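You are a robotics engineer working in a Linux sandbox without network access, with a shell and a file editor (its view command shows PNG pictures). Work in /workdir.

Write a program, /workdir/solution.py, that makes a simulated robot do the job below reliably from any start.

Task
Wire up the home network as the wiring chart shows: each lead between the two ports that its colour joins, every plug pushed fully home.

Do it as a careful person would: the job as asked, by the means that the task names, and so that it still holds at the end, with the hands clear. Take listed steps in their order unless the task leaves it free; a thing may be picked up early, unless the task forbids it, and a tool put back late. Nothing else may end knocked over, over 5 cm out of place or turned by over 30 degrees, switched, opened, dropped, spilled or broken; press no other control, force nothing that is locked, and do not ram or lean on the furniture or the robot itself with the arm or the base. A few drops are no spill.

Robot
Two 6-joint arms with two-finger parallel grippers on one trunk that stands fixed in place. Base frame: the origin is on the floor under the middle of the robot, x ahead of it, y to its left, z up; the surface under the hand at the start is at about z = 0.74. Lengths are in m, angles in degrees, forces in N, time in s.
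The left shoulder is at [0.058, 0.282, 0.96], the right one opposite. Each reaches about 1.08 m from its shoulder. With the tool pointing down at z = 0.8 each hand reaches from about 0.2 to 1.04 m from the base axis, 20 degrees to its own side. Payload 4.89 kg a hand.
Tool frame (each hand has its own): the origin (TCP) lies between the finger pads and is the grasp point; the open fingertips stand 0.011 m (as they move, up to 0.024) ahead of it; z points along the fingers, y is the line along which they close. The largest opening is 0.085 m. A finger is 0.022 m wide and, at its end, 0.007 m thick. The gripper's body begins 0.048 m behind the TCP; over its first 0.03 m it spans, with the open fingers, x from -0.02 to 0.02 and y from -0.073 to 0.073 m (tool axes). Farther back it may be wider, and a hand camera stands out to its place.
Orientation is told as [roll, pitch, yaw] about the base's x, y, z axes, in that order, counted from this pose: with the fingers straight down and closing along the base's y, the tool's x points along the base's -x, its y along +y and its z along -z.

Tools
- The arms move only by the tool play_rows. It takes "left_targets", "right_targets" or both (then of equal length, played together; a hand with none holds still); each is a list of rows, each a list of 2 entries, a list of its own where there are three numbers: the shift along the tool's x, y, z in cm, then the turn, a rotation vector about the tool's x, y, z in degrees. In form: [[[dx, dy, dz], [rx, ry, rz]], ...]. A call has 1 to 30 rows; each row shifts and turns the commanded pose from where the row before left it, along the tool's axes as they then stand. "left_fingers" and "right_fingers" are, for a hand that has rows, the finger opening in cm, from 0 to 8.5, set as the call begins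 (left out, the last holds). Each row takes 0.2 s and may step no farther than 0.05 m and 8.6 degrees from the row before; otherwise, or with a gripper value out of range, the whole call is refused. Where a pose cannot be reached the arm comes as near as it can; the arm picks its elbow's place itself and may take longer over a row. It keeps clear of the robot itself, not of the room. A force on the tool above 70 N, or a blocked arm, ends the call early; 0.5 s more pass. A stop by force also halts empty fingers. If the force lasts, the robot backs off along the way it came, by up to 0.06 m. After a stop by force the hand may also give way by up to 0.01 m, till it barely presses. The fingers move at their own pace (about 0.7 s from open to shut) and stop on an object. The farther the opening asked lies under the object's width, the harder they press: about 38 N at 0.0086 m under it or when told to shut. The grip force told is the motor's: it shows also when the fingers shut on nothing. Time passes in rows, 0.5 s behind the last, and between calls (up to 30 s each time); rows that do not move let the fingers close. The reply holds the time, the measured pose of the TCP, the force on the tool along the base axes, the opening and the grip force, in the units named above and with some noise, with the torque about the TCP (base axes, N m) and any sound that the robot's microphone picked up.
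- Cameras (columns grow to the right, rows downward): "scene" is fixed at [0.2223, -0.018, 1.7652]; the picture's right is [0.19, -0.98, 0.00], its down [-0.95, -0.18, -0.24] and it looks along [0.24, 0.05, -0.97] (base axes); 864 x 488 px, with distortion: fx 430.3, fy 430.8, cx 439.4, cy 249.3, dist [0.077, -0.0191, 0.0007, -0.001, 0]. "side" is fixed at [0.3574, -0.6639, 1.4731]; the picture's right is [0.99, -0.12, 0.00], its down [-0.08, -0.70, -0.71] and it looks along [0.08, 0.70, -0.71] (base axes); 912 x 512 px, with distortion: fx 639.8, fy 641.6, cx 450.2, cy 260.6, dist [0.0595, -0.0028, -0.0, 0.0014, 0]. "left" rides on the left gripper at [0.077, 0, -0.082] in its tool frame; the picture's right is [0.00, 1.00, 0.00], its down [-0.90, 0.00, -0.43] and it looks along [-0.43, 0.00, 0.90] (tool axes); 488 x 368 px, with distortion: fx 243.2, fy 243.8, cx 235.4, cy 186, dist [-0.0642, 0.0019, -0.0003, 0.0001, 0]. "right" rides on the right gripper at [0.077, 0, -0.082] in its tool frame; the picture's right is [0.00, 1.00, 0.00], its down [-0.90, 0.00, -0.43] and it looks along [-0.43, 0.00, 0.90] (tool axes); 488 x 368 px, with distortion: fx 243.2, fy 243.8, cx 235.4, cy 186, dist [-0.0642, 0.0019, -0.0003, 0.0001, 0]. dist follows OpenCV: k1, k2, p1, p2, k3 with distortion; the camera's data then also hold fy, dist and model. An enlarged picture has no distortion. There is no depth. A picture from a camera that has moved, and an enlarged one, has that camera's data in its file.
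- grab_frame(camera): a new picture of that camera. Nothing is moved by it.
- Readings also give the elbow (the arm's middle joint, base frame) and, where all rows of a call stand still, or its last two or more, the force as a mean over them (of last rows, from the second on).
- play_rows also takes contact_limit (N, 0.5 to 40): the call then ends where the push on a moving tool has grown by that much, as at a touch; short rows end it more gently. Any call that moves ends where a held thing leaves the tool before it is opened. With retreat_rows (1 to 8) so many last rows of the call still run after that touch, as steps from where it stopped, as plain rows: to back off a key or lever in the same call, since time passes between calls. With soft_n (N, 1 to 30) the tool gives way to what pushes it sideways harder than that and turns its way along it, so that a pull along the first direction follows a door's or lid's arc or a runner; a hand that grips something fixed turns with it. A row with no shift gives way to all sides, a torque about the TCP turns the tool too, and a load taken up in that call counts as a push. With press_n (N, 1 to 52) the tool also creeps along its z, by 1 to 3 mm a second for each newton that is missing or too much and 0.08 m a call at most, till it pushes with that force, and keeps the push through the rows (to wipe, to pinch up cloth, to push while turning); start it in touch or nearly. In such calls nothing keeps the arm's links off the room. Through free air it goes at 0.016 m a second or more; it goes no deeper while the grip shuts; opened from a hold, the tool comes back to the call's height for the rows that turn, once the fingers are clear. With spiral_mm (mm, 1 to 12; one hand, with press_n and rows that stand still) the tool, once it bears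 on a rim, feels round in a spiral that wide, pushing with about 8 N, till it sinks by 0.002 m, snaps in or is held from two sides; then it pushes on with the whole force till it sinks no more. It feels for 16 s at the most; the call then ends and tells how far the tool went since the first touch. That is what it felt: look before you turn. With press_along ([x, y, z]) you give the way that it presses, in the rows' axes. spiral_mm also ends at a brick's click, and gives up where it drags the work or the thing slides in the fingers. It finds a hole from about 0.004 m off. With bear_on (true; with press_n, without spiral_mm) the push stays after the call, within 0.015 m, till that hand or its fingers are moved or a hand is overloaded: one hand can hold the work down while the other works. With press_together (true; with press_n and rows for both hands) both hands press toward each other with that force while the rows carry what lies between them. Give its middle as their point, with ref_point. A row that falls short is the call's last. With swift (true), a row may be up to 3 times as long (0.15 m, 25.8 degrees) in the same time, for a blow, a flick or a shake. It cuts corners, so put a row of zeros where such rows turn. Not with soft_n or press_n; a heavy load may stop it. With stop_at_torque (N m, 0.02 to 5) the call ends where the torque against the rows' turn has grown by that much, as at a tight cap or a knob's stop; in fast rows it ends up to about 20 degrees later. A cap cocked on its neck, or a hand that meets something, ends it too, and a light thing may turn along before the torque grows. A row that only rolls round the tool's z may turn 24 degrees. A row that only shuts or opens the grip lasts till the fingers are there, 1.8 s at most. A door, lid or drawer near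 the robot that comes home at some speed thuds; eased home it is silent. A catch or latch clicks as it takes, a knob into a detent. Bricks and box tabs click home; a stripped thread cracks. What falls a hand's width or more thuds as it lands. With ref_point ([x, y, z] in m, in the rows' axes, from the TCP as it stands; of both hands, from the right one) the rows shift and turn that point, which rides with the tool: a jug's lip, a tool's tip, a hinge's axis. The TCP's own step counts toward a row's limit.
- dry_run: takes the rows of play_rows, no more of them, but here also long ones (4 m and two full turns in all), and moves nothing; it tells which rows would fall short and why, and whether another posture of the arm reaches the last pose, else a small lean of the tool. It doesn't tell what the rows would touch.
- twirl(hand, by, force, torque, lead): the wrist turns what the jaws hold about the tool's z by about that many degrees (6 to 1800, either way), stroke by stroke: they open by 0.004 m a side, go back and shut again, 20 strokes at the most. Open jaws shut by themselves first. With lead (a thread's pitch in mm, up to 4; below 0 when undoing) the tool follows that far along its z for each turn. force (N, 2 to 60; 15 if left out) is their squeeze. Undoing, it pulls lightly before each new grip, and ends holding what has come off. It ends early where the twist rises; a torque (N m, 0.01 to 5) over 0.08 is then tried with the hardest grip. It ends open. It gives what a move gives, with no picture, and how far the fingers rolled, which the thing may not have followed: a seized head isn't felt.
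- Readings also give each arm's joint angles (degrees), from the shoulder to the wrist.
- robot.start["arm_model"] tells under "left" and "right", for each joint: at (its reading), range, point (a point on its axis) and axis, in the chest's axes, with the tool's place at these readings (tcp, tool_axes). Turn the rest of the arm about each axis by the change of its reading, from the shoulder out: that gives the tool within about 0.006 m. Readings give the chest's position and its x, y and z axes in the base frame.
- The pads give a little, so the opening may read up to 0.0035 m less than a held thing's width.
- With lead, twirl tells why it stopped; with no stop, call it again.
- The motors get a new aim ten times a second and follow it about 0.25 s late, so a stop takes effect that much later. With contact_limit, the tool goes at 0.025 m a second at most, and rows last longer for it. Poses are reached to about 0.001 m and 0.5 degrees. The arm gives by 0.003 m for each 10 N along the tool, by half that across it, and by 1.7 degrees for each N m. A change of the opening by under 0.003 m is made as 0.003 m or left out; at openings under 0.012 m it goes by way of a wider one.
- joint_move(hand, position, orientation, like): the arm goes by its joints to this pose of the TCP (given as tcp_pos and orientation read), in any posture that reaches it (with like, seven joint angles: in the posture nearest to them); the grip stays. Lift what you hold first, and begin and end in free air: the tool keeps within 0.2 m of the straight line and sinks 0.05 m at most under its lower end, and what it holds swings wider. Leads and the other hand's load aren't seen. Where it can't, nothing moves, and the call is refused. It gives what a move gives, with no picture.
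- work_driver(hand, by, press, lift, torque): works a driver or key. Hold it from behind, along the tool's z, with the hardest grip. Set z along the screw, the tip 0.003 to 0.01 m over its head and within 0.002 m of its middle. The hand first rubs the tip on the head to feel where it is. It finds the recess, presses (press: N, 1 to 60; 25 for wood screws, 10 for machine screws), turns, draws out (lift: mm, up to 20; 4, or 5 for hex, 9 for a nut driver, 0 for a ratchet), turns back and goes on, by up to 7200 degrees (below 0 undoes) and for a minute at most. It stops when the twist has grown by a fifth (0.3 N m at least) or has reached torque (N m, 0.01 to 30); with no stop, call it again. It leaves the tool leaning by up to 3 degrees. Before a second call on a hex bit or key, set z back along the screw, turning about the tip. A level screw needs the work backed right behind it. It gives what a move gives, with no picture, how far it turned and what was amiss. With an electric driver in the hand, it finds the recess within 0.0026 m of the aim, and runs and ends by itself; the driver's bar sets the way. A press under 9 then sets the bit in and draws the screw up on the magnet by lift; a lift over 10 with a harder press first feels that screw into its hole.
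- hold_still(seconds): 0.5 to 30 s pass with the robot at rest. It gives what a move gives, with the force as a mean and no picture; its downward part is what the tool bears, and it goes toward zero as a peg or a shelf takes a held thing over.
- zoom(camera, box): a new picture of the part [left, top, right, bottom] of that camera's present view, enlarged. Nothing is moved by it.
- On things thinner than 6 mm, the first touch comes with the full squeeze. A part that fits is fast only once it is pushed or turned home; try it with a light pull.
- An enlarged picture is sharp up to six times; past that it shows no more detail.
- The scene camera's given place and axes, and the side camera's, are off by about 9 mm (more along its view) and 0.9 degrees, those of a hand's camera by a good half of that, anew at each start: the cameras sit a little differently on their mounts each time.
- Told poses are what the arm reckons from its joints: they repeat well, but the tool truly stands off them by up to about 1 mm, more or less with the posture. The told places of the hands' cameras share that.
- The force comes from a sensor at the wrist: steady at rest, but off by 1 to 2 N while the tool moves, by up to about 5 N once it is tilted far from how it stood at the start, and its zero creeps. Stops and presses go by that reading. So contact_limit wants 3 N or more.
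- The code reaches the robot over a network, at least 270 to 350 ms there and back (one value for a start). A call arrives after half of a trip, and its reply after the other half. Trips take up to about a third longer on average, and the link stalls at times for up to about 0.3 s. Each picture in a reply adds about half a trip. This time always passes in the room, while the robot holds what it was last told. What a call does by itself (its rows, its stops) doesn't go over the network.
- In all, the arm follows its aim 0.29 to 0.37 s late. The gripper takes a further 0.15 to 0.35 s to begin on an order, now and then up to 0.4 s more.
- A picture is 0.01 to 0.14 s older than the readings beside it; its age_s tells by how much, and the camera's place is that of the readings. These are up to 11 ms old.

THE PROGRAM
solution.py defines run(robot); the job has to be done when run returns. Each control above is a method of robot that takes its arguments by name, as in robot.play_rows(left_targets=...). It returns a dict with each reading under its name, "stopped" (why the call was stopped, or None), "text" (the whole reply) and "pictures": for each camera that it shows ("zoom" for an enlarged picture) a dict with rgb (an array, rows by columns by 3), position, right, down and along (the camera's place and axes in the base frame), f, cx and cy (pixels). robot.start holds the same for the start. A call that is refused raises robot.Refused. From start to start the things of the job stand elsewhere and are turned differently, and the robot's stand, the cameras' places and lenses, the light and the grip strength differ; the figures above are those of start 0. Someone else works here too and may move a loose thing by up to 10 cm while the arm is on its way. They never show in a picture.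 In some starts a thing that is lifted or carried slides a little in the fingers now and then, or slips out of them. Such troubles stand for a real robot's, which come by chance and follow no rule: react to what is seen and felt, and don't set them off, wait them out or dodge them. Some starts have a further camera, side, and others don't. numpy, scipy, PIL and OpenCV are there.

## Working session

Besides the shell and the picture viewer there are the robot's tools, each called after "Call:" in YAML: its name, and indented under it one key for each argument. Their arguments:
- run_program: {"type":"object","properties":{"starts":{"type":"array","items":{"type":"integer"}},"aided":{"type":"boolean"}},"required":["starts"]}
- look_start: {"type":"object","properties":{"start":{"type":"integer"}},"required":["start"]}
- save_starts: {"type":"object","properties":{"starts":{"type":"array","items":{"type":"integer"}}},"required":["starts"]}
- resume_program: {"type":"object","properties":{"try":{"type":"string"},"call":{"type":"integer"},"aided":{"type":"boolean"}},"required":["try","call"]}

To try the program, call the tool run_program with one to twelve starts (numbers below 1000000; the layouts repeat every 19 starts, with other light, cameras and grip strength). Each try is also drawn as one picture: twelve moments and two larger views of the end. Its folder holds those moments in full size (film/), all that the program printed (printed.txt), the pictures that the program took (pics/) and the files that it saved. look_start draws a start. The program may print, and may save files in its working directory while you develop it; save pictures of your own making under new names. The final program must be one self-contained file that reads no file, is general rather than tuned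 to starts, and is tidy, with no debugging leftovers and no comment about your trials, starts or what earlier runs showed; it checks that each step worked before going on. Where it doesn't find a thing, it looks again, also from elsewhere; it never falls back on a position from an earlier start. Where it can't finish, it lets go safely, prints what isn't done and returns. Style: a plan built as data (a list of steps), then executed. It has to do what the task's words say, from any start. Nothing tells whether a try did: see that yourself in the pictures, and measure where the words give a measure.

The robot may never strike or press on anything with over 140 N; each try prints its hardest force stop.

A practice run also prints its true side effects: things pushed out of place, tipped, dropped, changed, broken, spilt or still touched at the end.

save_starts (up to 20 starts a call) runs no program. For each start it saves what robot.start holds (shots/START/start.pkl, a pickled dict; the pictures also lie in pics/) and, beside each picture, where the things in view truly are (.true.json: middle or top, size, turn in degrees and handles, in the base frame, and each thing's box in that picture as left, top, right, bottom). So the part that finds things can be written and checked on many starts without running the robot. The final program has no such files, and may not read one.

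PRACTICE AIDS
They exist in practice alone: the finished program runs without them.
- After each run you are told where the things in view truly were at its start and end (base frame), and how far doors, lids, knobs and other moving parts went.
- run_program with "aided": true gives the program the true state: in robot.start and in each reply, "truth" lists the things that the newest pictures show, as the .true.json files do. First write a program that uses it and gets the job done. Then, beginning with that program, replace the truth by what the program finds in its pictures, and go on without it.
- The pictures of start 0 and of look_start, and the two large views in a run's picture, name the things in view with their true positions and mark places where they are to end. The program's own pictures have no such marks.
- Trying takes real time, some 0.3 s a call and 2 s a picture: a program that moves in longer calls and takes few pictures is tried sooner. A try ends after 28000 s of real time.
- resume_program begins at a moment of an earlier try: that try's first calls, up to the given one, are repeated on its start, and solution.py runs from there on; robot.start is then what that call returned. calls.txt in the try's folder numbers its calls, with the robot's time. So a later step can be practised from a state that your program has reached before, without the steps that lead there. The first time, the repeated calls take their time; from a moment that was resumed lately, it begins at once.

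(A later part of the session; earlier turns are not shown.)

View /workdir/runs/030_start45/film.png

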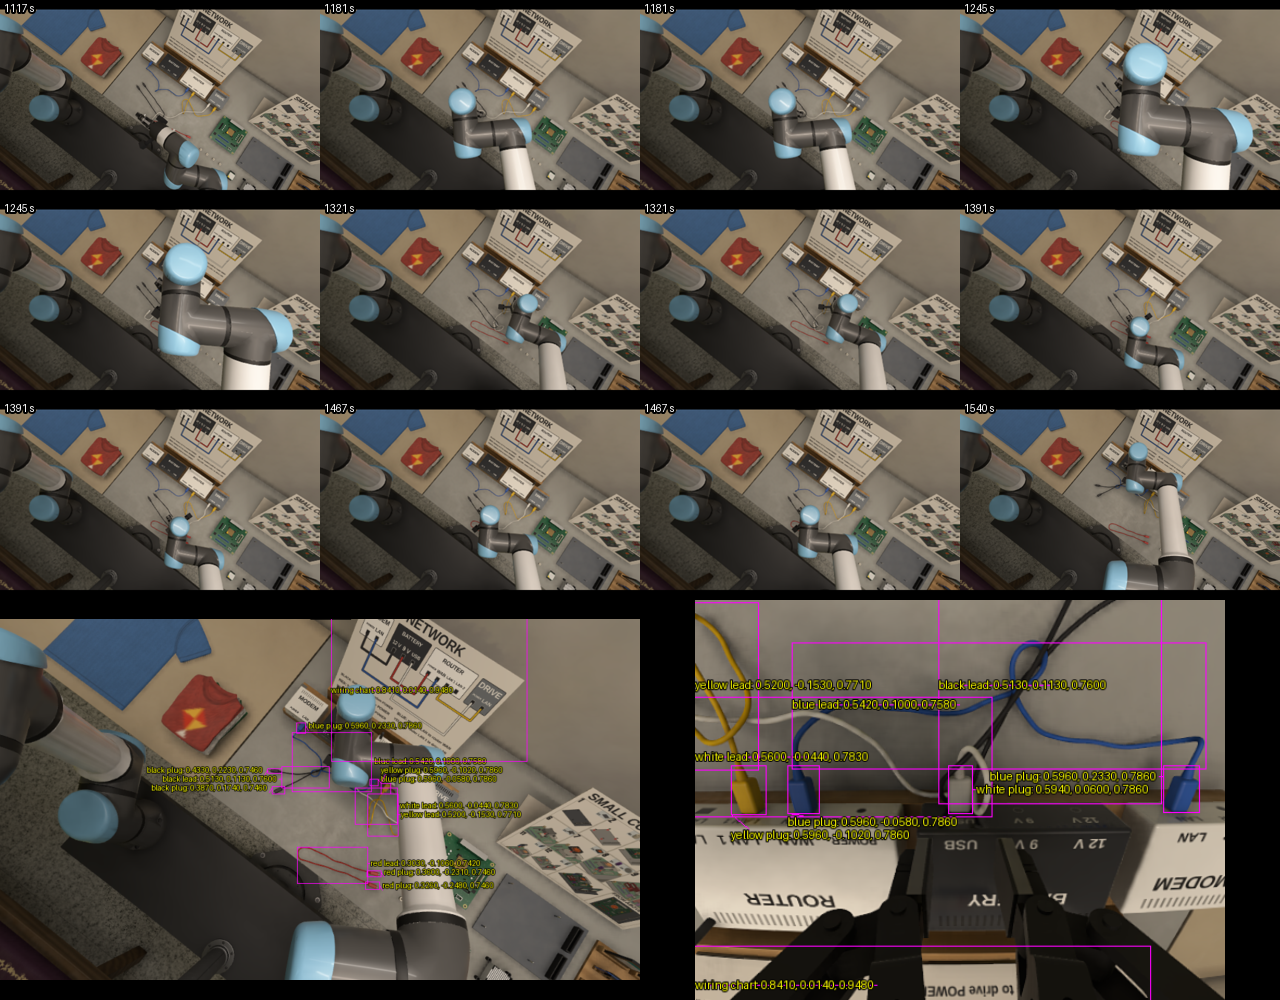

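```bash
cd /workdir; cat src/30_rack.py; dev/build.sh; python -m pyflakes solution.py 2>&1 | head; grep -n "open(\|pickle\|truth\|time\.\|say(" solution.py; awk '{ if (length($0)>140) print FILENAME": "FNR": "length($0) }' solution.py; rm -rf src_031; cp -r src src_031; cp solution.py dev/solution_031.py
```

```text
# ---------------------------------------------------------------- the row of devices


@dataclass
class Rack:
    """The row of devices. Its frame: x into their fronts, y along them, z up from the table."""
    origin: np.ndarray
    yaw: float
    offsets: dict = field(default_factory=dict)

    def world(self, points):
        return self.origin + np.asarray(points) @ turned([0.0, 0.0, self.yaw]).T

    def local(self, points):
        return (np.asarray(points) - self.origin) @ turned([0.0, 0.0, self.yaw])

    def port(self, name):
        return self.world([0.0, PORTS[name][0] + self.offsets.get(name, 0.0), PORT_HEIGHT])


def plane_grid(corner, down, across, shape):
    """The points of a picture of that shape laid on a plane."""
    rows, columns = np.indices(shape)
    return corner + rows[..., None] * down + columns[..., None] * across


def mosaic(shots, grid):
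    """Lay pictures on a grid of points; each point takes the one that has it nearest its middle."""
    image, best = np.zeros(grid.shape, np.float32), np.full(grid.shape[:2], np.inf)
    for shot in shots:
        colours, seen = shot.sample(grid)
        size = np.array(shot.rgb.shape[1::-1])
        cost = np.where(seen, np.abs(shot.project(grid) / size - 0.5).max(axis=-1), np.inf)
        image[cost < best] = colours[cost < best]
        best = np.minimum(best, cost)
    return image, np.isfinite(best)


def find_rack(shot):
    """Find the light and dark tops of the four devices in a picture from above; None if they are not there."""
    cell, top = 0.003, TABLE_Z + 0.074
    along = 0.32 - cell * np.arange(214)
    depth = 0.095 - cell * np.arange(37)
    pattern = np.full((len(depth), len(along)), 0.4, np.float32)
    for left, right, _, deep, grey in DEVICES.values():
        pattern[np.ix_((depth > 0) & (depth < deep), (along < left) & (along > right))] = grey
    best = (0.0, None)
    for yaw in np.arange(-24.0, 24.1, 1.0):
        frame = Rack(np.array([0.65, 0.0, top]), yaw)
        grid = frame.world(plane_grid(np.array([0.35, 0.65, 0.0]), np.array([-cell, 0, 0]), np.array([0, -cell, 0]), (230, 434)))
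        image, seen = shot.sample(grid)
        grey = image.min(axis=-1)
        grey[~seen] = np.median(grey[seen])
        _, score, _, (column, row) = cv2.minMaxLoc(cv2.matchTemplate(grey, pattern, cv2.TM_CCOEFF_NORMED))
        if score > best[0]:
            origin = grid[row, column] - depth[0] * heading(yaw) - along[0] * heading(yaw + 90.0)
            best = (score, Rack(np.array([origin[0], origin[1], TABLE_Z]), yaw))
    return best[1] if best[0] > 0.55 else None


def port_pattern(name, cell):
    """How a port looks from the front: a dark hole with a grey rim on its device's face."""
    kind = PORTS[name][1]
    wide, high = PORT_MARKS[kind]
    half = np.ceil((np.array([high, wide]) / 2 + 0.0022) / cell).astype(int)
    z, y = (np.indices(2 * half + 1) - half[:, None, None]) * cell
    out = np.hypot(y, z) - wide / 2 if kind == "barrel" else np.maximum(np.abs(y) - wide / 2, np.abs(z) - high / 2)
    face = DEVICES[name.split()[0]][4]
    pattern = np.interp(out, [-0.0005, -0.0002, 0.0002, 0.0005], [0.11, 0.5, 0.5, face])
    return cv2.GaussianBlur(pattern.astype(np.float32), (0, 0), 0.0003 / cell)


def peak(scores):
    """The best score of a map, and its place between the cells as (row, column) from the middle."""
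    row, column = np.unravel_index(np.argmax(scores), scores.shape)
    if not (0 < row < scores.shape[0] - 1 and 0 < column < scores.shape[1] - 1):
        return 0.0, np.zeros(2)
    place = []
    for index, (a, b, c) in ((row, scores[row - 1:row + 2, column]), (column, scores[row, column - 1:column + 2])):
        place.append(index + 0.5 * (a - c) / min(a - 2 * b + c, -1e-9))
    return scores[row, column], np.array(place) - (np.array(scores.shape) - 1) / 2


def port_scores(shot, rack, name, middle, reach, cell):
    """How well the port's pattern fits around a point of the face; None if that is out of view."""
    pattern = port_pattern(name, cell)
    shape = np.array(pattern.shape) + 2 * round(reach / cell)
    down, across = -cell * UP, -cell * heading(rack.yaw + 90.0)
    grid = plane_grid(middle - (shape[0] - 1) / 2 * down - (shape[1] - 1) / 2 * across, down, across, shape)
    colours, seen = shot.sample(grid)
    if seen.mean() < 0.9:
        return None
    return cv2.matchTemplate(colours.min(axis=-1), pattern, cv2.TM_CCOEFF_NORMED)


def locate_port(shot, rack, name, middle, reach=0.003):
    """The point of the face at which the picture shows the port, or None."""
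    cell = 0.00025
    scores = port_scores(shot, rack, name, middle, reach, cell)
    score, (row, column) = (0.0, (0, 0)) if scores is None else peak(scores)
    return middle - cell * (row * UP + column * heading(rack.yaw + 90.0)) if score > 0.6 else None


def sight_ports(shot, rack, reach):
    """The pixel of each port that a picture shows: first all ports together, then each alone."""
    cell = 0.0005
    maps = [port_scores(shot, rack, name, rack.port(name), reach, cell) for name in PORTS]
    maps = [cv2.dilate(scores, np.ones((3, 5))) + scores for scores in maps if scores is not None]
    if len(maps) < 2:
        return {}
    _, (row, column) = peak(sum(maps))
    shift = -cell * (row * UP + column * heading(rack.yaw + 90.0))
    places = {name: locate_port(shot, rack, name, rack.port(name) + shift) for name in PORTS}
    return {name: shot.project(place) for name, place in places.items() if place is not None}


def calibrate(shots, rack):
    """Solve for the camera's mount and the ports' places from pictures at several angles.

    Gives the mount, the rack and the number of sightings that agree, within 0.5 mm, on them.
    """
    names = list(PORTS)

    def unpack(values):
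        return values[:6], Rack(values[6:9], math.degrees(values[9]), dict(zip(names, values[10:])))

    def misses(values, sightings):
        mount, frame = unpack(values)
        result = []
        for shot, pixels in zip(shots, sightings):
            if pixels:
                shot = shot.remounted(mount)
                points = np.array([frame.port(name) for name in pixels])
                scale = np.linalg.norm(points - shot.origin, axis=1, keepdims=True) / shot.focal
                result.append((shot.project(points) - np.array(list(pixels.values()))) * scale)
        return np.concatenate(result) if result else np.zeros((0, 2))

    def cost(values, sightings, tolerance):
        expected = np.r_[values[:6], values[8] - TABLE_Z]
        return np.r_[misses(values, sightings).ravel(), 0.07 * tolerance * expected, 0.3 * tolerance * values[10:]] * 1000.0

    values = np.r_[np.zeros(6), rack.origin, math.radians(rack.yaw), np.zeros(len(names))]
    for reach, tolerance in ((0.024, 3.0), (0.018, 2.0), (0.012, 1.0), (0.005, 0.4), (0.003, 0.3)):
        mount, frame = unpack(values)
        sightings = [sight_ports(shot.remounted(mount), frame, reach) for shot in shots]
        for loss in ("soft_l1", "cauchy"):
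            values = least_squares(cost, values, args=(sightings, tolerance), loss=loss, f_scale=tolerance, x_scale=0.001, max_nfev=40).x
    return (*unpack(values), int((np.linalg.norm(misses(values, sightings), axis=1) < 0.0005).sum()))
built 1536
python3.13: No module named pyflakes
1284:            if self.is_open(spot) and max(self.reach(hand, place, name) for hand in self.hands.values()) > 0.02:
1290:    def is_open(self, point):
1307:        ways = [way for way in 0.05 * heading(np.array([20.0, -20.0, 160.0, -160.0])) if self.is_open(plug.middle + frame @ way)]
1335:            if self.hand.slack(pos, angles) > 0.015 and self.is_open(pos):
solution.py: 969: 144
solution.py: 1350: 143
```

Call:
run_program:
  starts: [64,78,112,77,72,61,62,63,65,66,67,69]

```text
start 64: the program ran to its end; ended at 1167 s after 482 calls; force stops 0; side effects: none; picture: runs/031_start64/film.png
truly, at the start (base frame, m): black lead middle [0.417, 0.106, 0.743]; black plug middle [0.434, 0.245, 0.746], turned -10.0 degrees; black plug middle [0.473, 0.236, 0.746], turned -11.0 degrees; red lead middle [0.315, -0.107, 0.742]; red plug middle [0.326, -0.248, 0.746], turned -167.0 degrees; red plug middle [0.365, -0.239, 0.746], turned -167.0 degrees; white lead middle [0.442, 0.073, 0.744]; white plug middle [0.349, 0.186, 0.745], turned 23.0 degrees; white plug middle [0.399, 0.203, 0.746], turned 39.0 degrees; blue lead middle [0.513, -0.153, 0.742]; blue plug middle [0.41, -0.254, 0.746], turned 143.0 degrees; blue plug middle [0.443, -0.277, 0.746], turned 143.0 degrees; yellow lead middle [0.577, 0.053, 0.742]; yellow plug middle [0.542, 0.189, 0.746], turned 5.0 degrees; yellow plug middle [0.582, 0.198, 0.746], turned 5.0 degrees; folded red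 t-shirt middle [0.444, 0.511, 0.792], turned -90.0 degrees
truly, at the end (base frame, m): black lead middle [0.54, 0.124, 0.765]; black plug middle [0.594, 0.15, 0.785], turned -90.0 degrees; black plug middle [0.595, 0.277, 0.786], turned -89.0 degrees; red lead middle [0.466, 0.042, 0.763]; red plug middle [0.595, 0.105, 0.786], turned -90.0 degrees; red plug middle [0.595, -0.015, 0.786], turned -90.0 degrees; white lead middle [0.537, -0.059, 0.773]; white plug middle [0.594, 0.059, 0.786], turned -88.0 degrees; white plug middle [0.594, -0.219, 0.786], turned -93.0 degrees; blue lead middle [0.524, 0.088, 0.76]; blue plug middle [0.596, 0.233, 0.786], turned -90.0 degrees; blue plug middle [0.596, -0.058, 0.786], turned -90.0 degrees; yellow lead middle [0.5, -0.172, 0.777]; yellow plug middle [0.596, -0.102, 0.786], turned -89.0 degrees; yellow plug middle [0.596, -0.262, 0.786], turned -91.0 degrees
All five leads are wired as the chart shows.

start 78: the program ran to its end; ended at 1256 s after 530 calls; force stops 0; side effects: none; picture: runs/031_start78/film.png
truly, at the start (base frame, m): black lead middle [0.441, 0.008, 0.743]; black plug middle [0.463, 0.148, 0.746], turned -14.0 degrees; black plug middle [0.501, 0.135, 0.746], turned -12.0 degrees; red lead middle [0.361, -0.192, 0.741]; red plug middle [0.387, -0.331, 0.746], turned -161.0 degrees; red plug middle [0.425, -0.318, 0.746], turned -161.0 degrees; white lead middle [0.433, 0.103, 0.744]; white plug middle [0.447, 0.242, 0.745], turned -14.0 degrees; white plug middle [0.486, 0.232, 0.746], turned -14.0 degrees; blue lead middle [0.492, -0.051, 0.743]; blue plug middle [0.507, -0.192, 0.746], turned -167.0 degrees; blue plug middle [0.547, -0.185, 0.746], turned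 -166.0 degrees; yellow lead middle [0.645, 0.037, 0.742]; yellow plug middle [0.623, 0.178, 0.746], turned 1.0 degrees; yellow plug middle [0.663, 0.179, 0.746], turned 1.0 degrees; main board middle [0.623, -0.475, 0.769], turned -90.0 degrees
truly, at the end (base frame, m): black lead middle [0.567, 0.131, 0.76]; black plug middle [0.695, 0.227, 0.786], turned -90.0 degrees; black plug middle [0.695, 0.1, 0.786], turned -90.0 degrees; red lead middle [0.566, -0.009, 0.764]; red plug middle [0.694, 0.055, 0.785], turned -90.0 degrees; red plug middle [0.695, -0.065, 0.786], turned -90.0 degrees; white lead middle [0.62, -0.136, 0.769]; white plug middle [0.694, 0.01, 0.786], turned -89.0 degrees; white plug middle [0.695, -0.27, 0.786], turned -90.0 degrees; blue lead middle [0.605, 0.04, 0.765]; blue plug middle [0.696, 0.183, 0.786], turned -89.0 degrees; blue plug middle [0.696, -0.108, 0.786], turned -91.0 degrees; yellow lead middle [0.59, -0.206, 0.764]; yellow plug middle [0.696, -0.153, 0.786], turned -88.0 degrees; yellow plug middle [0.696, -0.312, 0.786], turned -91.0 degrees
All five leads are wired as the chart shows.

start 112: the program ran to its end; ended at 1852 s after 745 calls; force stops 0; side effects: none; picture: runs/031_start112/film.png
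truly, at the start (base frame, m): black lead middle [0.477, 0.193, 0.744]; black plug middle [0.402, 0.312, 0.746], turned 21.0 degrees; black plug middle [0.44, 0.33, 0.746], turned 26.0 degrees; red lead middle [0.322, -0.035, 0.742]; red plug middle [0.3, -0.174, 0.746], turned 179.0 degrees; red plug middle [0.34, -0.175, 0.746], turned 179.0 degrees; white lead middle [0.252, 0.217, 0.739]; white plug middle [0.299, 0.35, 0.745], turned -28.0 degrees; white plug middle [0.334, 0.332, 0.746], turned -28.0 degrees; blue lead middle [0.561, 0.028, 0.742]; blue plug middle [0.513, -0.107, 0.746], turned 169.0 degrees; blue plug middle [0.552, -0.115, 0.746], turned 169.0 degrees; yellow lead middle [0.5, 0.228, 0.743]; yellow plug middle [0.555, 0.359, 0.746], turned -30.0 degrees; yellow plug middle [0.59, 0.339, 0.746], turned -31.0 degrees; wiring chart middle [0.839, 0.065, 0.948], turned -90.0 degrees
truly, at the end (base frame, m): black lead middle [0.538, 0.177, 0.772]; black plug middle [0.595, 0.326, 0.786], turned -91.0 degrees; black plug middle [0.595, 0.2, 0.786], turned 90.0 degrees; red lead middle [0.467, 0.09, 0.762]; red plug middle [0.595, 0.155, 0.786], turned -90.0 degrees; red plug middle [0.595, 0.035, 0.786], turned -90.0 degrees; white lead middle [0.509, -0.033, 0.764]; white plug middle [0.594, 0.11, 0.786], turned -89.0 degrees; white plug middle [0.595, -0.17, 0.786], turned -90.0 degrees; blue lead middle [0.544, 0.116, 0.769]; blue plug middle [0.596, 0.282, 0.786], turned -88.0 degrees; blue plug middle [0.596, -0.008, 0.786], turned -90.0 degrees; yellow lead middle [0.556, -0.054, 0.782]; yellow plug middle [0.596, -0.211, 0.786], turned 88.0 degrees; yellow plug middle [0.596, -0.051, 0.786], turned -92.0 degrees
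connect yellow, drive LAN: the plug has moved
connect black, modem POWER: the lead is caught
All five leads are wired as the chart shows.

start 77: the program ran to its end; ended at 3252 s after 1344 calls; force stops 0; side effects: none; picture: runs/031_start77/film.png
truly, at the start (base frame, m): black lead middle [0.48, 0.158, 0.743]; black plug middle [0.463, 0.298, 0.746], turned 4.0 degrees; black plug middle [0.504, 0.297, 0.746], turned -2.0 degrees; red lead middle [0.312, -0.026, 0.742]; red plug middle [0.339, -0.165, 0.746], turned -161.0 degrees; red plug middle [0.377, -0.151, 0.746], turned -161.0 degrees; white lead middle [0.353, 0.173, 0.742]; white plug middle [0.382, 0.311, 0.745], turned -20.0 degrees; white plug middle [0.419, 0.298, 0.746], turned -20.0 degrees; blue lead middle [0.494, -0.091, 0.742]; blue plug middle [0.49, -0.235, 0.746], turned -173.0 degrees; blue plug middle [0.529, -0.23, 0.746], turned -173.0 degrees; yellow lead middle [0.53, 0.161, 0.744]; yellow plug middle [0.606, 0.284, 0.746], turned -37.0 degrees; yellow plug middle [0.639, 0.251, 0.746], turned -43.0 degrees; main board middle [0.573, -0.425, 0.769], turned -90.0 degrees
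truly, at the end (base frame, m): black lead middle [0.513, 0.217, 0.759]; black plug middle [0.644, 0.277, 0.786], turned -90.0 degrees; black plug middle [0.645, 0.15, 0.786], turned -90.0 degrees; red lead middle [0.579, -0.034, 0.782]; red plug middle [0.645, 0.105, 0.786], turned -89.0 degrees; red plug middle [0.645, -0.015, 0.786], turned -118.0 degrees; white lead middle [0.575, -0.089, 0.764]; white plug middle [0.644, 0.06, 0.786], turned -88.0 degrees; white plug middle [0.645, -0.22, 0.785], turned -90.0 degrees; blue lead middle [0.579, 0.044, 0.78]; blue plug middle [0.646, 0.233, 0.786], turned -88.0 degrees; blue plug middle [0.646, -0.057, 0.786], turned -92.0 degrees; yellow lead middle [0.607, -0.168, 0.79]; yellow plug middle [0.646, -0.101, 0.786], turned -92.0 degrees; yellow plug middle [0.646, -0.262, 0.786], turned -90.0 degrees
connect yellow, drive LAN: the plug is not in yet
connect yellow, drive LAN: the plug is not in yet
connect yellow, drive LAN: the plug is not in yet
connect yellow, drive LAN: the plug is not in yet
connect yellow, drive LAN: the plug is not in yet
connect yellow, drive LAN: the plug is not in yet
connect yellow, drive LAN: the plug is not in yet
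connect yellow, drive LAN: the plug is not in yet
connect black, modem POWER: no loose plug where one seemed to lie
connect black, modem POWER: no loose plug where one seemed to lie
connect black, modem POWER: the fingers came down on something
connect black, modem POWER: no loose plug where one seemed to lie
connect black, modem POWER: no loose plug where one seemed to lie
connect black, modem POWER: no loose plug where one seemed to lie
connect black, modem POWER: the plug has moved
connect black, modem POWER: the plug has moved
connect black, battery 12 V: no loose plug where one seemed to lie
connect black, battery 12 V: no loose plug where one seemed to lie
connect black, battery 12 V: the plug has moved
connect black, battery 12 V: the fingers shut on nothing
connect black, battery 12 V: no loose plug where one seemed to lie
connect black, battery 12 V: no loose plug where one seemed to lie
connect black, battery 12 V: no loose plug where one seemed to lie
connect blue, router WAN: the fingers came down on something
connect yellow, drive LAN: no loose plug where one seemed to lie
connect yellow, drive LAN: no loose plug where one seemed to lie
connect yellow, drive LAN: the fingers came down on something
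connect yellow, drive LAN: the cable is not where it seemed to lie
connect yellow, drive LAN: there is no way to draw the plug by its cable
All five leads are wired as the chart shows.

start 72: the program ran to its end; ended at 1630 s after 660 calls; force stops 0; side effects: none; picture: runs/031_start72/film.png
truly, at the start (base frame, m): black lead middle [0.586, 0.134, 0.742]; black plug middle [0.581, 0.275, 0.746], turned -6.0 degrees; black plug middle [0.621, 0.271, 0.746], turned -6.0 degrees; red lead middle [0.369, 0.016, 0.742]; red plug middle [0.384, -0.125, 0.746], turned -166.0 degrees; red plug middle [0.423, -0.114, 0.746], turned -166.0 degrees; white lead middle [0.392, 0.174, 0.744]; white plug middle [0.409, 0.314, 0.745], turned -14.0 degrees; white plug middle [0.447, 0.304, 0.746], turned -13.0 degrees; blue lead middle [0.638, 0.023, 0.742]; blue plug middle [0.617, -0.119, 0.746], turned 180.0 degrees; blue plug middle [0.657, -0.119, 0.746], turned 180.0 degrees; yellow lead middle [0.606, 0.224, 0.744]; yellow plug middle [0.573, 0.362, 0.746], turned 2.0 degrees; yellow plug middle [0.613, 0.364, 0.746], turned 2.0 degrees; folded red t-shirt middle [0.544, 0.561, 0.792], turned -90.0 degrees
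truly, at the end (base frame, m): black lead middle [0.56, 0.248, 0.763]; black plug middle [0.695, 0.327, 0.786], turned -89.0 degrees; black plug middle [0.694, 0.2, 0.787], turned -90.0 degrees; red lead middle [0.566, 0.092, 0.765]; red plug middle [0.695, 0.155, 0.786], turned -90.0 degrees; red plug middle [0.695, 0.035, 0.786], turned -90.0 degrees; white lead middle [0.628, -0.04, 0.766]; white plug middle [0.694, 0.109, 0.786], turned -89.0 degrees; white plug middle [0.695, -0.17, 0.786], turned -90.0 degrees; blue lead middle [0.605, 0.135, 0.766]; blue plug middle [0.696, 0.282, 0.786], turned -88.0 degrees; blue plug middle [0.696, -0.008, 0.786], turned -91.0 degrees; yellow lead middle [0.573, -0.112, 0.764]; yellow plug middle [0.696, -0.212, 0.786], turned -90.0 degrees; yellow plug middle [0.696, -0.052, 0.786], turned -90.0 degrees
All five leads are wired as the chart shows.

start 61: the program ran to its end; ended at 1091 s after 463 calls; force stops 0; side effects: none; picture: runs/031_start61/film.png
truly, at the start (base frame, m): black lead middle [0.397, 0.15, 0.742]; black plug middle [0.425, 0.288, 0.746], turned -19.0 degrees; black plug middle [0.462, 0.275, 0.746], turned -19.0 degrees; red lead middle [0.374, -0.025, 0.744]; red plug middle [0.338, -0.161, 0.746], turned 174.0 degrees; red plug middle [0.377, -0.166, 0.746], turned 174.0 degrees; white lead middle [0.328, 0.164, 0.742]; white plug middle [0.339, 0.304, 0.745], turned -13.0 degrees; white plug middle [0.378, 0.296, 0.746], turned -13.0 degrees; blue lead middle [0.523, -0.143, 0.742]; blue plug middle [0.431, -0.252, 0.746], turned 148.0 degrees; blue plug middle [0.464, -0.273, 0.746], turned 148.0 degrees; yellow lead middle [0.538, 0.049, 0.742]; yellow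 plug middle [0.502, 0.179, 0.746], turned 23.0 degrees; yellow plug middle [0.538, 0.194, 0.746], turned 23.0 degrees; main board middle [0.523, -0.425, 0.769], turned -90.0 degrees
truly, at the end (base frame, m): black lead middle [0.491, 0.164, 0.768]; black plug middle [0.595, 0.15, 0.786], turned -90.0 degrees; black plug middle [0.595, 0.277, 0.786], turned -89.0 degrees; red lead middle [0.466, 0.041, 0.761]; red plug middle [0.595, 0.105, 0.786], turned -90.0 degrees; red plug middle [0.595, -0.015, 0.786], turned -90.0 degrees; white lead middle [0.51, -0.085, 0.775]; white plug middle [0.594, 0.06, 0.786], turned -88.0 degrees; white plug middle [0.595, -0.22, 0.786], turned -90.0 degrees; blue lead middle [0.501, 0.088, 0.763]; blue plug middle [0.596, 0.233, 0.786], turned -90.0 degrees; blue plug middle [0.596, -0.057, 0.786], turned -90.0 degrees; yellow lead middle [0.533, -0.141, 0.768]; yellow plug middle [0.597, -0.262, 0.786], turned 90.0 degrees; yellow plug middle [0.596, -0.102, 0.786], turned -90.0 degrees
All five leads are wired as the chart shows.

start 62: the program ran to its end; ended at 1076 s after 461 calls; force stops 0; side effects: none; picture: runs/031_start62/film.png
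truly, at the start (base frame, m): black lead middle [0.509, 0.088, 0.744]; black plug middle [0.414, 0.193, 0.746], turned 33.0 degrees; black plug middle [0.448, 0.216, 0.746], turned 33.0 degrees; red lead middle [0.233, -0.155, 0.727]; red plug middle [0.288, -0.283, 0.746], turned -148.0 degrees; red plug middle [0.322, -0.261, 0.746], turned -147.0 degrees; white lead middle [0.441, 0.149, 0.743]; white plug middle [0.347, 0.255, 0.745], turned 32.0 degrees; white plug middle [0.381, 0.276, 0.746], turned 32.0 degrees; blue lead middle [0.457, -0.044, 0.742]; blue plug middle [0.406, -0.179, 0.746], turned 167.0 degrees; blue plug middle [0.446, -0.186, 0.746], turned 167.0 degrees; yellow lead middle [0.562, 0.045, 0.744]; yellow plug middle [0.509, 0.175, 0.746], turned 17.0 degrees; yellow plug middle [0.548, 0.187, 0.746], turned 17.0 degrees; folded red t-shirt middle [0.444, 0.511, 0.792], turned -90.0 degrees
truly, at the end (base frame, m): black lead middle [0.521, 0.152, 0.76]; black plug middle [0.595, 0.15, 0.786], turned -90.0 degrees; black plug middle [0.595, 0.277, 0.786], turned -89.0 degrees; red lead middle [0.465, 0.042, 0.767]; red plug middle [0.595, 0.105, 0.786], turned -90.0 degrees; red plug middle [0.595, -0.015, 0.786], turned -90.0 degrees; white lead middle [0.524, -0.046, 0.778]; white plug middle [0.594, 0.061, 0.786], turned -91.0 degrees; white plug middle [0.595, -0.22, 0.786], turned -91.0 degrees; blue lead middle [0.526, 0.063, 0.77]; blue plug middle [0.596, 0.233, 0.786], turned -88.0 degrees; blue plug middle [0.596, -0.058, 0.786], turned -91.0 degrees; yellow lead middle [0.521, -0.189, 0.763]; yellow plug middle [0.596, -0.102, 0.786], turned -90.0 degrees; yellow plug middle [0.596, -0.262, 0.786], turned -90.0 degrees
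All five leads are wired as the chart shows.

start 63: the program ran to its end; ended at 1201 s after 505 calls; force stops 0; side effects: none; picture: runs/031_start63/film.png
truly, at the start (base frame, m): black lead middle [0.453, 0.135, 0.742]; black plug middle [0.448, 0.276, 0.746], turned -6.0 degrees; black plug middle [0.487, 0.272, 0.746], turned -6.0 degrees; red lead middle [0.318, -0.142, 0.742]; red plug middle [0.361, -0.276, 0.746], turned -154.0 degrees; red plug middle [0.397, -0.259, 0.746], turned -154.0 degrees; white lead middle [0.348, 0.108, 0.742]; white plug middle [0.339, 0.248, 0.745], turned -5.0 degrees; white plug middle [0.379, 0.246, 0.746], turned -5.0 degrees; blue lead middle [0.552, -0.003, 0.742]; blue plug middle [0.533, -0.146, 0.746], turned 179.0 degrees; blue plug middle [0.573, -0.143, 0.746], turned -180.0 degrees; yellow lead middle [0.58, 0.173, 0.743]; yellow plug middle [0.556, 0.313, 0.746], turned 1.0 degrees; yellow plug middle [0.596, 0.316, 0.746], turned 3.0 degrees; folded red t-shirt middle [0.494, 0.511, 0.792], turned -90.0 degrees
truly, at the end (base frame, m): black lead middle [0.517, 0.215, 0.761]; black plug middle [0.644, 0.15, 0.785], turned -90.0 degrees; black plug middle [0.645, 0.277, 0.786], turned -90.0 degrees; red lead middle [0.516, 0.042, 0.765]; red plug middle [0.645, 0.105, 0.786], turned -90.0 degrees; red plug middle [0.645, -0.015, 0.786], turned -90.0 degrees; white lead middle [0.564, -0.087, 0.772]; white plug middle [0.644, 0.06, 0.786], turned -90.0 degrees; white plug middle [0.645, -0.22, 0.786], turned -91.0 degrees; blue lead middle [0.554, 0.111, 0.769]; blue plug middle [0.646, -0.058, 0.786], turned -91.0 degrees; blue plug middle [0.646, 0.233, 0.786], turned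 -90.0 degrees; yellow lead middle [0.537, -0.158, 0.765]; yellow plug middle [0.646, -0.102, 0.786], turned -89.0 degrees; yellow plug middle [0.646, -0.262, 0.786], turned -90.0 degrees
All five leads are wired as the chart shows.

start 65: the program ran to its end; ended at 1428 s after 615 calls; force stops 0; side effects: none; picture: runs/031_start65/film.png
truly, at the start (base frame, m): black lead middle [0.521, 0.223, 0.743]; black plug middle [0.477, 0.358, 0.746], turned 10.0 degrees; black plug middle [0.517, 0.365, 0.746], turned 10.0 degrees; red lead middle [0.475, 0.051, 0.743]; red plug middle [0.413, -0.076, 0.746], turned 162.0 degrees; red plug middle [0.452, -0.088, 0.746], turned 163.0 degrees; white lead middle [0.362, 0.211, 0.742]; white plug middle [0.396, 0.348, 0.745], turned -22.0 degrees; white plug middle [0.433, 0.334, 0.746], turned -22.0 degrees; blue lead middle [0.607, 0.067, 0.742]; blue plug middle [0.543, -0.055, 0.746], turned 152.0 degrees; blue plug middle [0.578, -0.075, 0.746], turned 152.0 degrees; yellow lead middle [0.621, 0.24, 0.744]; yellow plug middle [0.582, 0.372, 0.746], turned 18.0 degrees; yellow plug middle [0.62, 0.384, 0.746], turned 18.0 degrees; wiring chart middle [0.889, 0.115, 0.948], turned -90.0 degrees
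truly, at the end (base frame, m): black lead middle [0.551, 0.248, 0.762]; black plug middle [0.645, 0.25, 0.786], turned -90.0 degrees; black plug middle [0.645, 0.377, 0.786], turned -89.0 degrees; red lead middle [0.541, 0.131, 0.765]; red plug middle [0.645, 0.085, 0.786], turned -91.0 degrees; red plug middle [0.645, 0.205, 0.786], turned -89.0 degrees; white lead middle [0.527, 0.017, 0.766]; white plug middle [0.644, 0.16, 0.786], turned -89.0 degrees; white plug middle [0.645, -0.12, 0.786], turned -90.0 degrees; blue lead middle [0.533, 0.189, 0.761]; blue plug middle [0.646, 0.042, 0.786], turned -92.0 degrees; blue plug middle [0.646, 0.333, 0.786], turned -90.0 degrees; yellow lead middle [0.572, -0.028, 0.768]; yellow plug middle [0.646, -0.002, 0.786], turned -89.0 degrees; yellow plug middle [0.646, -0.162, 0.786], turned -91.0 degrees
All five leads are wired as the chart shows.

start 66: the program ran to its end; ended at 1382 s after 579 calls; force stops 0; side effects: none; picture: runs/031_start66/film.png
truly, at the start (base frame, m): black lead middle [0.499, 0.079, 0.742]; black plug middle [0.418, 0.195, 0.746], turned 27.0 degrees; black plug middle [0.454, 0.213, 0.746], turned 27.0 degrees; red lead middle [0.468, -0.078, 0.743]; red plug middle [0.444, -0.217, 0.746], turned 178.0 degrees; red plug middle [0.484, -0.219, 0.746], turned 178.0 degrees; white lead middle [0.374, -0.009, 0.742]; white plug middle [0.297, 0.11, 0.745], turned 25.0 degrees; white plug middle [0.333, 0.127, 0.746], turned 25.0 degrees; blue lead middle [0.445, -0.162, 0.767]; blue plug middle [0.461, -0.293, 0.746], turned -165.0 degrees; blue plug middle [0.5, -0.283, 0.746], turned -166.0 degrees; yellow lead middle [0.596, 0.089, 0.788]; yellow plug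 middle [0.531, 0.192, 0.746], turned 23.0 degrees; yellow plug middle [0.568, 0.207, 0.746], turned 23.0 degrees; wiring chart middle [0.834, -0.038, 0.948], turned -91.0 degrees
truly, at the end (base frame, m): black lead middle [0.471, 0.154, 0.761]; black plug middle [0.595, 0.1, 0.786], turned -90.0 degrees; black plug middle [0.595, 0.227, 0.786], turned -90.0 degrees; red lead middle [0.473, 0.013, 0.761]; red plug middle [0.595, 0.055, 0.786], turned -90.0 degrees; red plug middle [0.595, -0.065, 0.786], turned -90.0 degrees; white lead middle [0.522, -0.139, 0.779]; white plug middle [0.594, 0.01, 0.786], turned -89.0 degrees; white plug middle [0.593, -0.271, 0.787], turned -88.0 degrees; blue lead middle [0.498, 0.032, 0.78]; blue plug middle [0.596, 0.183, 0.786], turned -90.0 degrees; blue plug middle [0.596, -0.107, 0.786], turned -92.0 degrees; yellow lead middle [0.588, -0.211, 0.796]; yellow plug middle [0.596, -0.152, 0.786], turned -90.0 degrees; yellow plug middle [0.596, -0.312, 0.786], turned -90.0 degrees
All five leads are wired as the chart shows.

start 67: the program ran to its end; ended at 1258 s after 541 calls; force stops 0; side effects: none; picture: runs/031_start67/film.png
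truly, at the start (base frame, m): black lead middle [0.494, 0.185, 0.744]; black plug middle [0.449, 0.318, 0.746], turned 12.0 degrees; black plug middle [0.487, 0.327, 0.746], turned 10.0 degrees; red lead middle [0.35, -0.012, 0.742]; red plug middle [0.38, -0.15, 0.746], turned -160.0 degrees; red plug middle [0.418, -0.136, 0.746], turned -160.0 degrees; white lead middle [0.431, 0.223, 0.742]; white plug middle [0.345, 0.338, 0.745], turned 31.0 degrees; white plug middle [0.377, 0.351, 0.746], turned 27.0 degrees; blue lead middle [0.608, -0.015, 0.742]; blue plug middle [0.577, -0.16, 0.746], turned 178.0 degrees; blue plug middle [0.617, -0.152, 0.746], turned 169.0 degrees; yellow lead middle [0.603, 0.12, 0.744]; yellow plug middle [0.589, 0.26, 0.746], turned -5.0 degrees; yellow plug middle [0.629, 0.263, 0.746], turned -2.0 degrees; folded red t-shirt middle [0.494, 0.561, 0.792], turned -90.0 degrees
truly, at the end (base frame, m): black lead middle [0.518, 0.264, 0.762]; black plug middle [0.645, 0.2, 0.786], turned -90.0 degrees; black plug middle [0.645, 0.327, 0.786], turned -90.0 degrees; red lead middle [0.516, 0.091, 0.764]; red plug middle [0.645, 0.155, 0.786], turned -90.0 degrees; red plug middle [0.645, 0.035, 0.786], turned -91.0 degrees; white lead middle [0.569, -0.042, 0.767]; white plug middle [0.644, 0.109, 0.786], turned -88.0 degrees; white plug middle [0.645, -0.17, 0.786], turned -90.0 degrees; blue lead middle [0.588, 0.093, 0.763]; blue plug middle [0.646, 0.283, 0.786], turned -90.0 degrees; blue plug middle [0.646, -0.008, 0.786], turned -90.0 degrees; yellow lead middle [0.56, -0.123, 0.765]; yellow plug middle [0.646, -0.052, 0.786], turned -90.0 degrees; yellow plug middle [0.646, -0.212, 0.786], turned -90.0 degrees
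All five leads are wired as the chart shows.

start 69: the program ran to its end; ended at 1234 s after 517 calls; force stops 0; side effects: none; picture: runs/031_start69/film.png
truly, at the start (base frame, m): black lead middle [0.426, 0.162, 0.743]; black plug middle [0.427, 0.304, 0.746], turned -9.0 degrees; black plug middle [0.466, 0.297, 0.746], turned -11.0 degrees; red lead middle [0.304, -0.022, 0.742]; red plug middle [0.277, -0.16, 0.746], turned 177.0 degrees; red plug middle [0.317, -0.162, 0.746], turned 177.0 degrees; white lead middle [0.268, 0.11, 0.742]; white plug middle [0.323, 0.24, 0.745], turned -31.0 degrees; white plug middle [0.358, 0.22, 0.746], turned -31.0 degrees; blue lead middle [0.478, -0.03, 0.743]; blue plug middle [0.539, -0.159, 0.746], turned -148.0 degrees; blue plug middle [0.572, -0.138, 0.746], turned -145.0 degrees; yellow lead middle [0.56, 0.22, 0.742]; yellow plug middle [0.528, 0.355, 0.746], turned 15.0 degrees; yellow plug middle [0.566, 0.365, 0.746], turned 15.0 degrees; wiring chart middle [0.841, 0.072, 0.948], turned -89.0 degrees
truly, at the end (base frame, m): black lead middle [0.499, 0.218, 0.76]; black plug middle [0.595, 0.2, 0.786], turned -91.0 degrees; black plug middle [0.595, 0.327, 0.786], turned -89.0 degrees; red lead middle [0.466, 0.092, 0.764]; red plug middle [0.595, 0.155, 0.786], turned -90.0 degrees; red plug middle [0.595, 0.035, 0.786], turned -91.0 degrees; white lead middle [0.523, -0.042, 0.767]; white plug middle [0.594, 0.11, 0.786], turned -88.0 degrees; white plug middle [0.595, -0.17, 0.786], turned -90.0 degrees; blue lead middle [0.516, 0.141, 0.772]; blue plug middle [0.596, -0.008, 0.786], turned -91.0 degrees; blue plug middle [0.596, 0.283, 0.786], turned -90.0 degrees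; yellow lead middle [0.487, -0.106, 0.769]; yellow plug middle [0.596, -0.052, 0.786], turned -89.0 degrees; yellow plug middle [0.596, -0.212, 0.786], turned -91.0 degrees
All five leads are wired as the chart shows.
```

```bash
cd /workdir; cmp solution.py dev/solution_031.py && echo same; ls runs/031_start66; ls runs/031_start66/pics | tail -30; tail -45 runs/031_start66/calls.txt | cut -c1-220; cat dev/plain.py
```

```text
same
calls.txt
film
film.png
pics
printed.txt
solution.py
565_zoom.json
565_zoom.png
569_zoom.json
569_zoom.png
574_zoom.json
574_zoom.png
588_zoom.json
588_zoom.png
604_zoom.json
604_zoom.png
611_zoom.json
611_zoom.png
613_zoom.json
613_zoom.png
615_zoom.json
615_zoom.png
617_zoom.json
617_zoom.png
620_zoom.json
620_zoom.png
622_zoom.json
622_zoom.png
624_zoom.json
624_zoom.png
626_zoom.json
626_zoom.png
633_zoom.json
633_zoom.png
635_zoom.json
635_zoom.png
535 1275.3 s play_rows
536 1277.2 s play_rows
537 1279.0 s play_rows
538 1280.5 s play_rows
539 1281.9 s play_rows
540 1283.3 s play_rows
541 1284.6 s play_rows
542 1286.9 s play_rows
543 1290.5 s play_rows
544 1291.9 s play_rows
545 1292.3 s zoom
546 1300.0 s play_rows
547 1302.1 s play_rows
548 1305.4 s play_rows
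549 1308.7 s play_rows
550 1312.9 s play_rows
551 1317.1 s play_rows
552 1317.5 s zoom
553 1320.5 s play_rows
554 1320.9 s zoom
555 1323.2 s play_rows
556 1323.6 s zoom
557 1325.7 s play_rows
558 1326.0 s zoom
559 1328.1 s play_rows
560 1328.5 s zoom
561 1330.6 s play_rows
562 1331.0 s zoom
563 1333.1 s play_rows
564 1333.5 s zoom
565 1335.5 s play_rows
566 1336.0 s zoom
567 1343.7 s play_rows
568 1346.6 s play_rows
569 1350.2 s play_rows
570 1354.3 s play_rows
571 1357.8 s play_rows
572 1361.8 s play_rows
573 1362.2 s zoom
574 1364.2 s play_rows
575 1364.6 s zoom
576 1372.3 s play_rows
577 1374.3 s play_rows
578 1377.6 s play_rows
579 1381.8 s play_rows
# montage from a hook-less run: python dev/plain.py 022/45 s first count [stride] | z n1,n2,... 
exec(open('/workdir/dev/lib.py').read())
run=sys.argv[1]; Z=zooms(run); num=lambda p:int(os.path.basename(p).split('_')[0])
meta=[json.load(open(p[:-4]+'.json')) for p in Z]
groups=[i for i in range(2,len(Z)-3) if all(np.allclose(meta[i]['position'],meta[i+k]['position'],atol=0.002) for k in range(4))]
if sys.argv[2]=='l':
    for a,i in enumerate(groups):
        j=groups[a+1] if a+1<len(groups) else len(Z)
        print(a,num(Z[i]),[num(p) for p in Z[i+4:j]])
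elif sys.argv[2]=='s':
    first,count=int(sys.argv[3]),int(sys.argv[4]); stride=int(sys.argv[5]) if len(sys.argv)>5 else 1
    ims=[]; cell=float(os.environ.get('CELL',0.0015))
    for a in list(range(len(groups)))[first::stride][:count]:
        i=groups[a]; S=[pic(p) for p in Z[i:i+4]]; x=S[0].origin[0]+0.27
        y0,y1=[float(v) for v in os.environ.get('Y','0.42,-0.38').split(',')]
        g=plane_grid(np.array([x+0.04,y0,0.747]),np.array([-cell,0,0]),np.array([0,-cell,0]),(int(0.42/cell),int((y0-y1)/cell)))
        ims.append(label(mosaic(S,g)[0],f'{a}:{num(Z[i])}',False))
    mont(ims,int(os.environ.get('C',3)),'/workdir/view/show.png',False)
else:
    ims=[label(cv2.imread(f'{rundir(run)}/pics/{int(n):03d}_zoom.png')[...,::-1],n) for n in sys.argv[3].split(',')]
    mont(ims,int(os.environ.get('C',4)),'/workdir/view/show.png',False,float(os.environ.get('X',0.75)))
```

View /workdir/runs/031_start66/film.png

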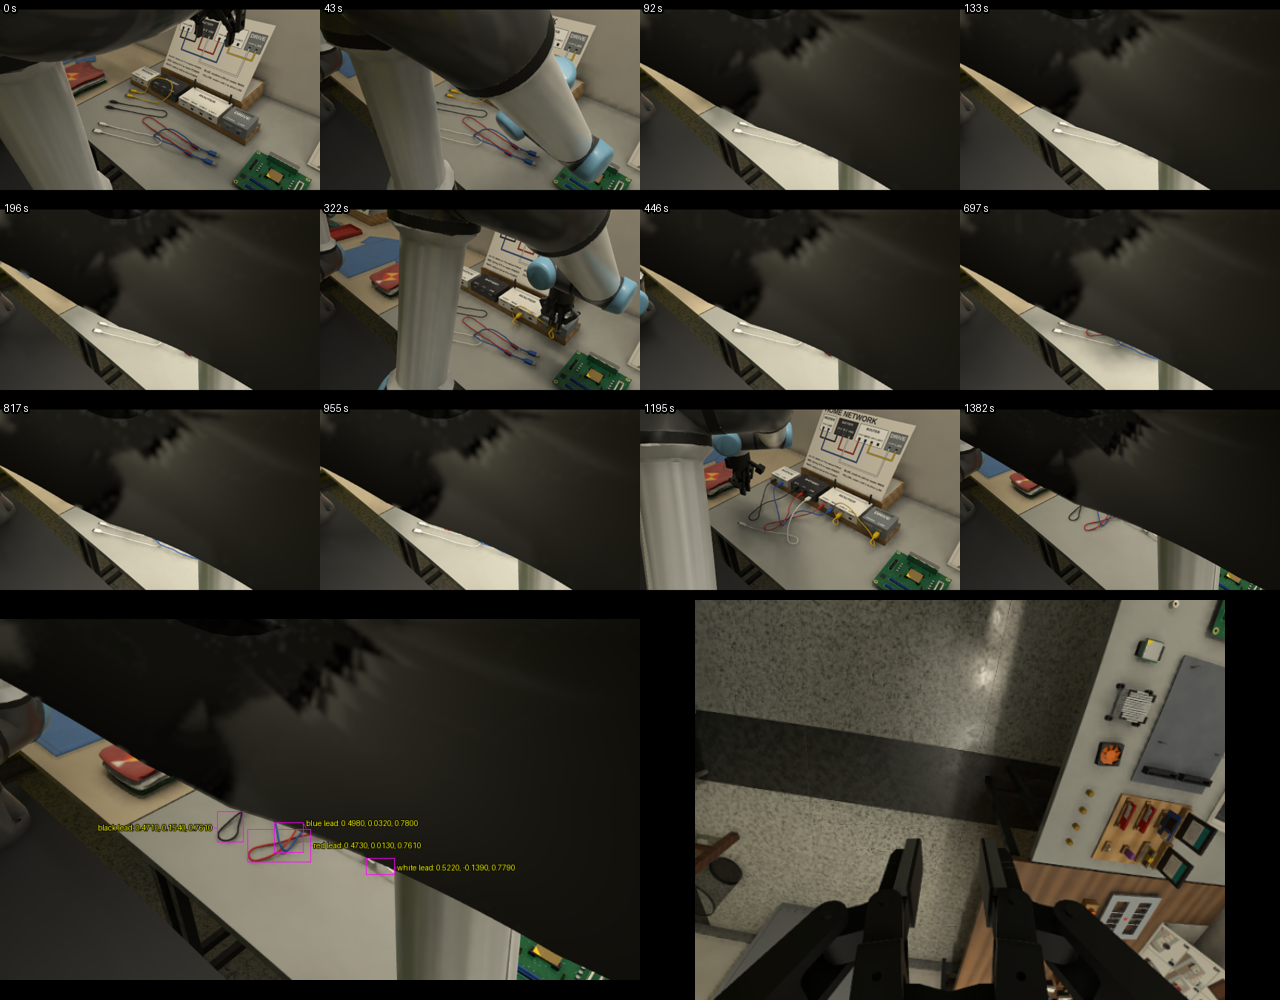

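```bash
cd /workdir; ls runs/031_start66/pics/*.png | tail -22 | xargs -n1 basename | tr '\n' ' '; C=4 X=0.8 python dev/plain.py 031/66 z 588,604,633,635,611,615,617,620; cp view/show.png view/s66.png; ls runs/031_start77/pics/*.png | tail -14 | xargs -n1 basename | tr '\n' ' '; sed -n 515,535p runs/031_start66/calls.txt
```

```text
537_zoom.png 550_zoom.png 553_zoom.png 554_zoom.png 555_zoom.png 556_zoom.png 563_zoom.png 565_zoom.png 569_zoom.png 574_zoom.png 588_zoom.png 604_zoom.png 611_zoom.png 613_zoom.png 615_zoom.png 617_zoom.png 620_zoom.png 622_zoom.png 624_zoom.png 626_zoom.png 633_zoom.png 635_zoom.png 961_zoom.png 966_zoom.png 980_zoom.png 983_zoom.png 984_zoom.png 985_zoom.png 986_zoom.png 988_zoom.png 989_zoom.png 990_zoom.png 991_zoom.png 993_zoom.png 995_zoom.png 997_zoom.png 515 1238.5 s play_rows
516 1238.9 s zoom
517 1240.8 s play_rows
518 1242.2 s play_rows
519 1243.7 s play_rows
520 1245.5 s play_rows
521 1247.4 s play_rows
522 1249.2 s play_rows
523 1251.0 s play_rows
524 1252.9 s play_rows
525 1254.1 s play_rows
526 1256.3 s play_rows
527 1259.7 s play_rows
528 1261.1 s play_rows
529 1261.5 s zoom
530 1263.9 s play_rows
531 1267.1 s play_rows
532 1268.9 s play_rows
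533 1271.5 s play_rows
534 1273.5 s play_rows
535 1275.3 s play_rows
```

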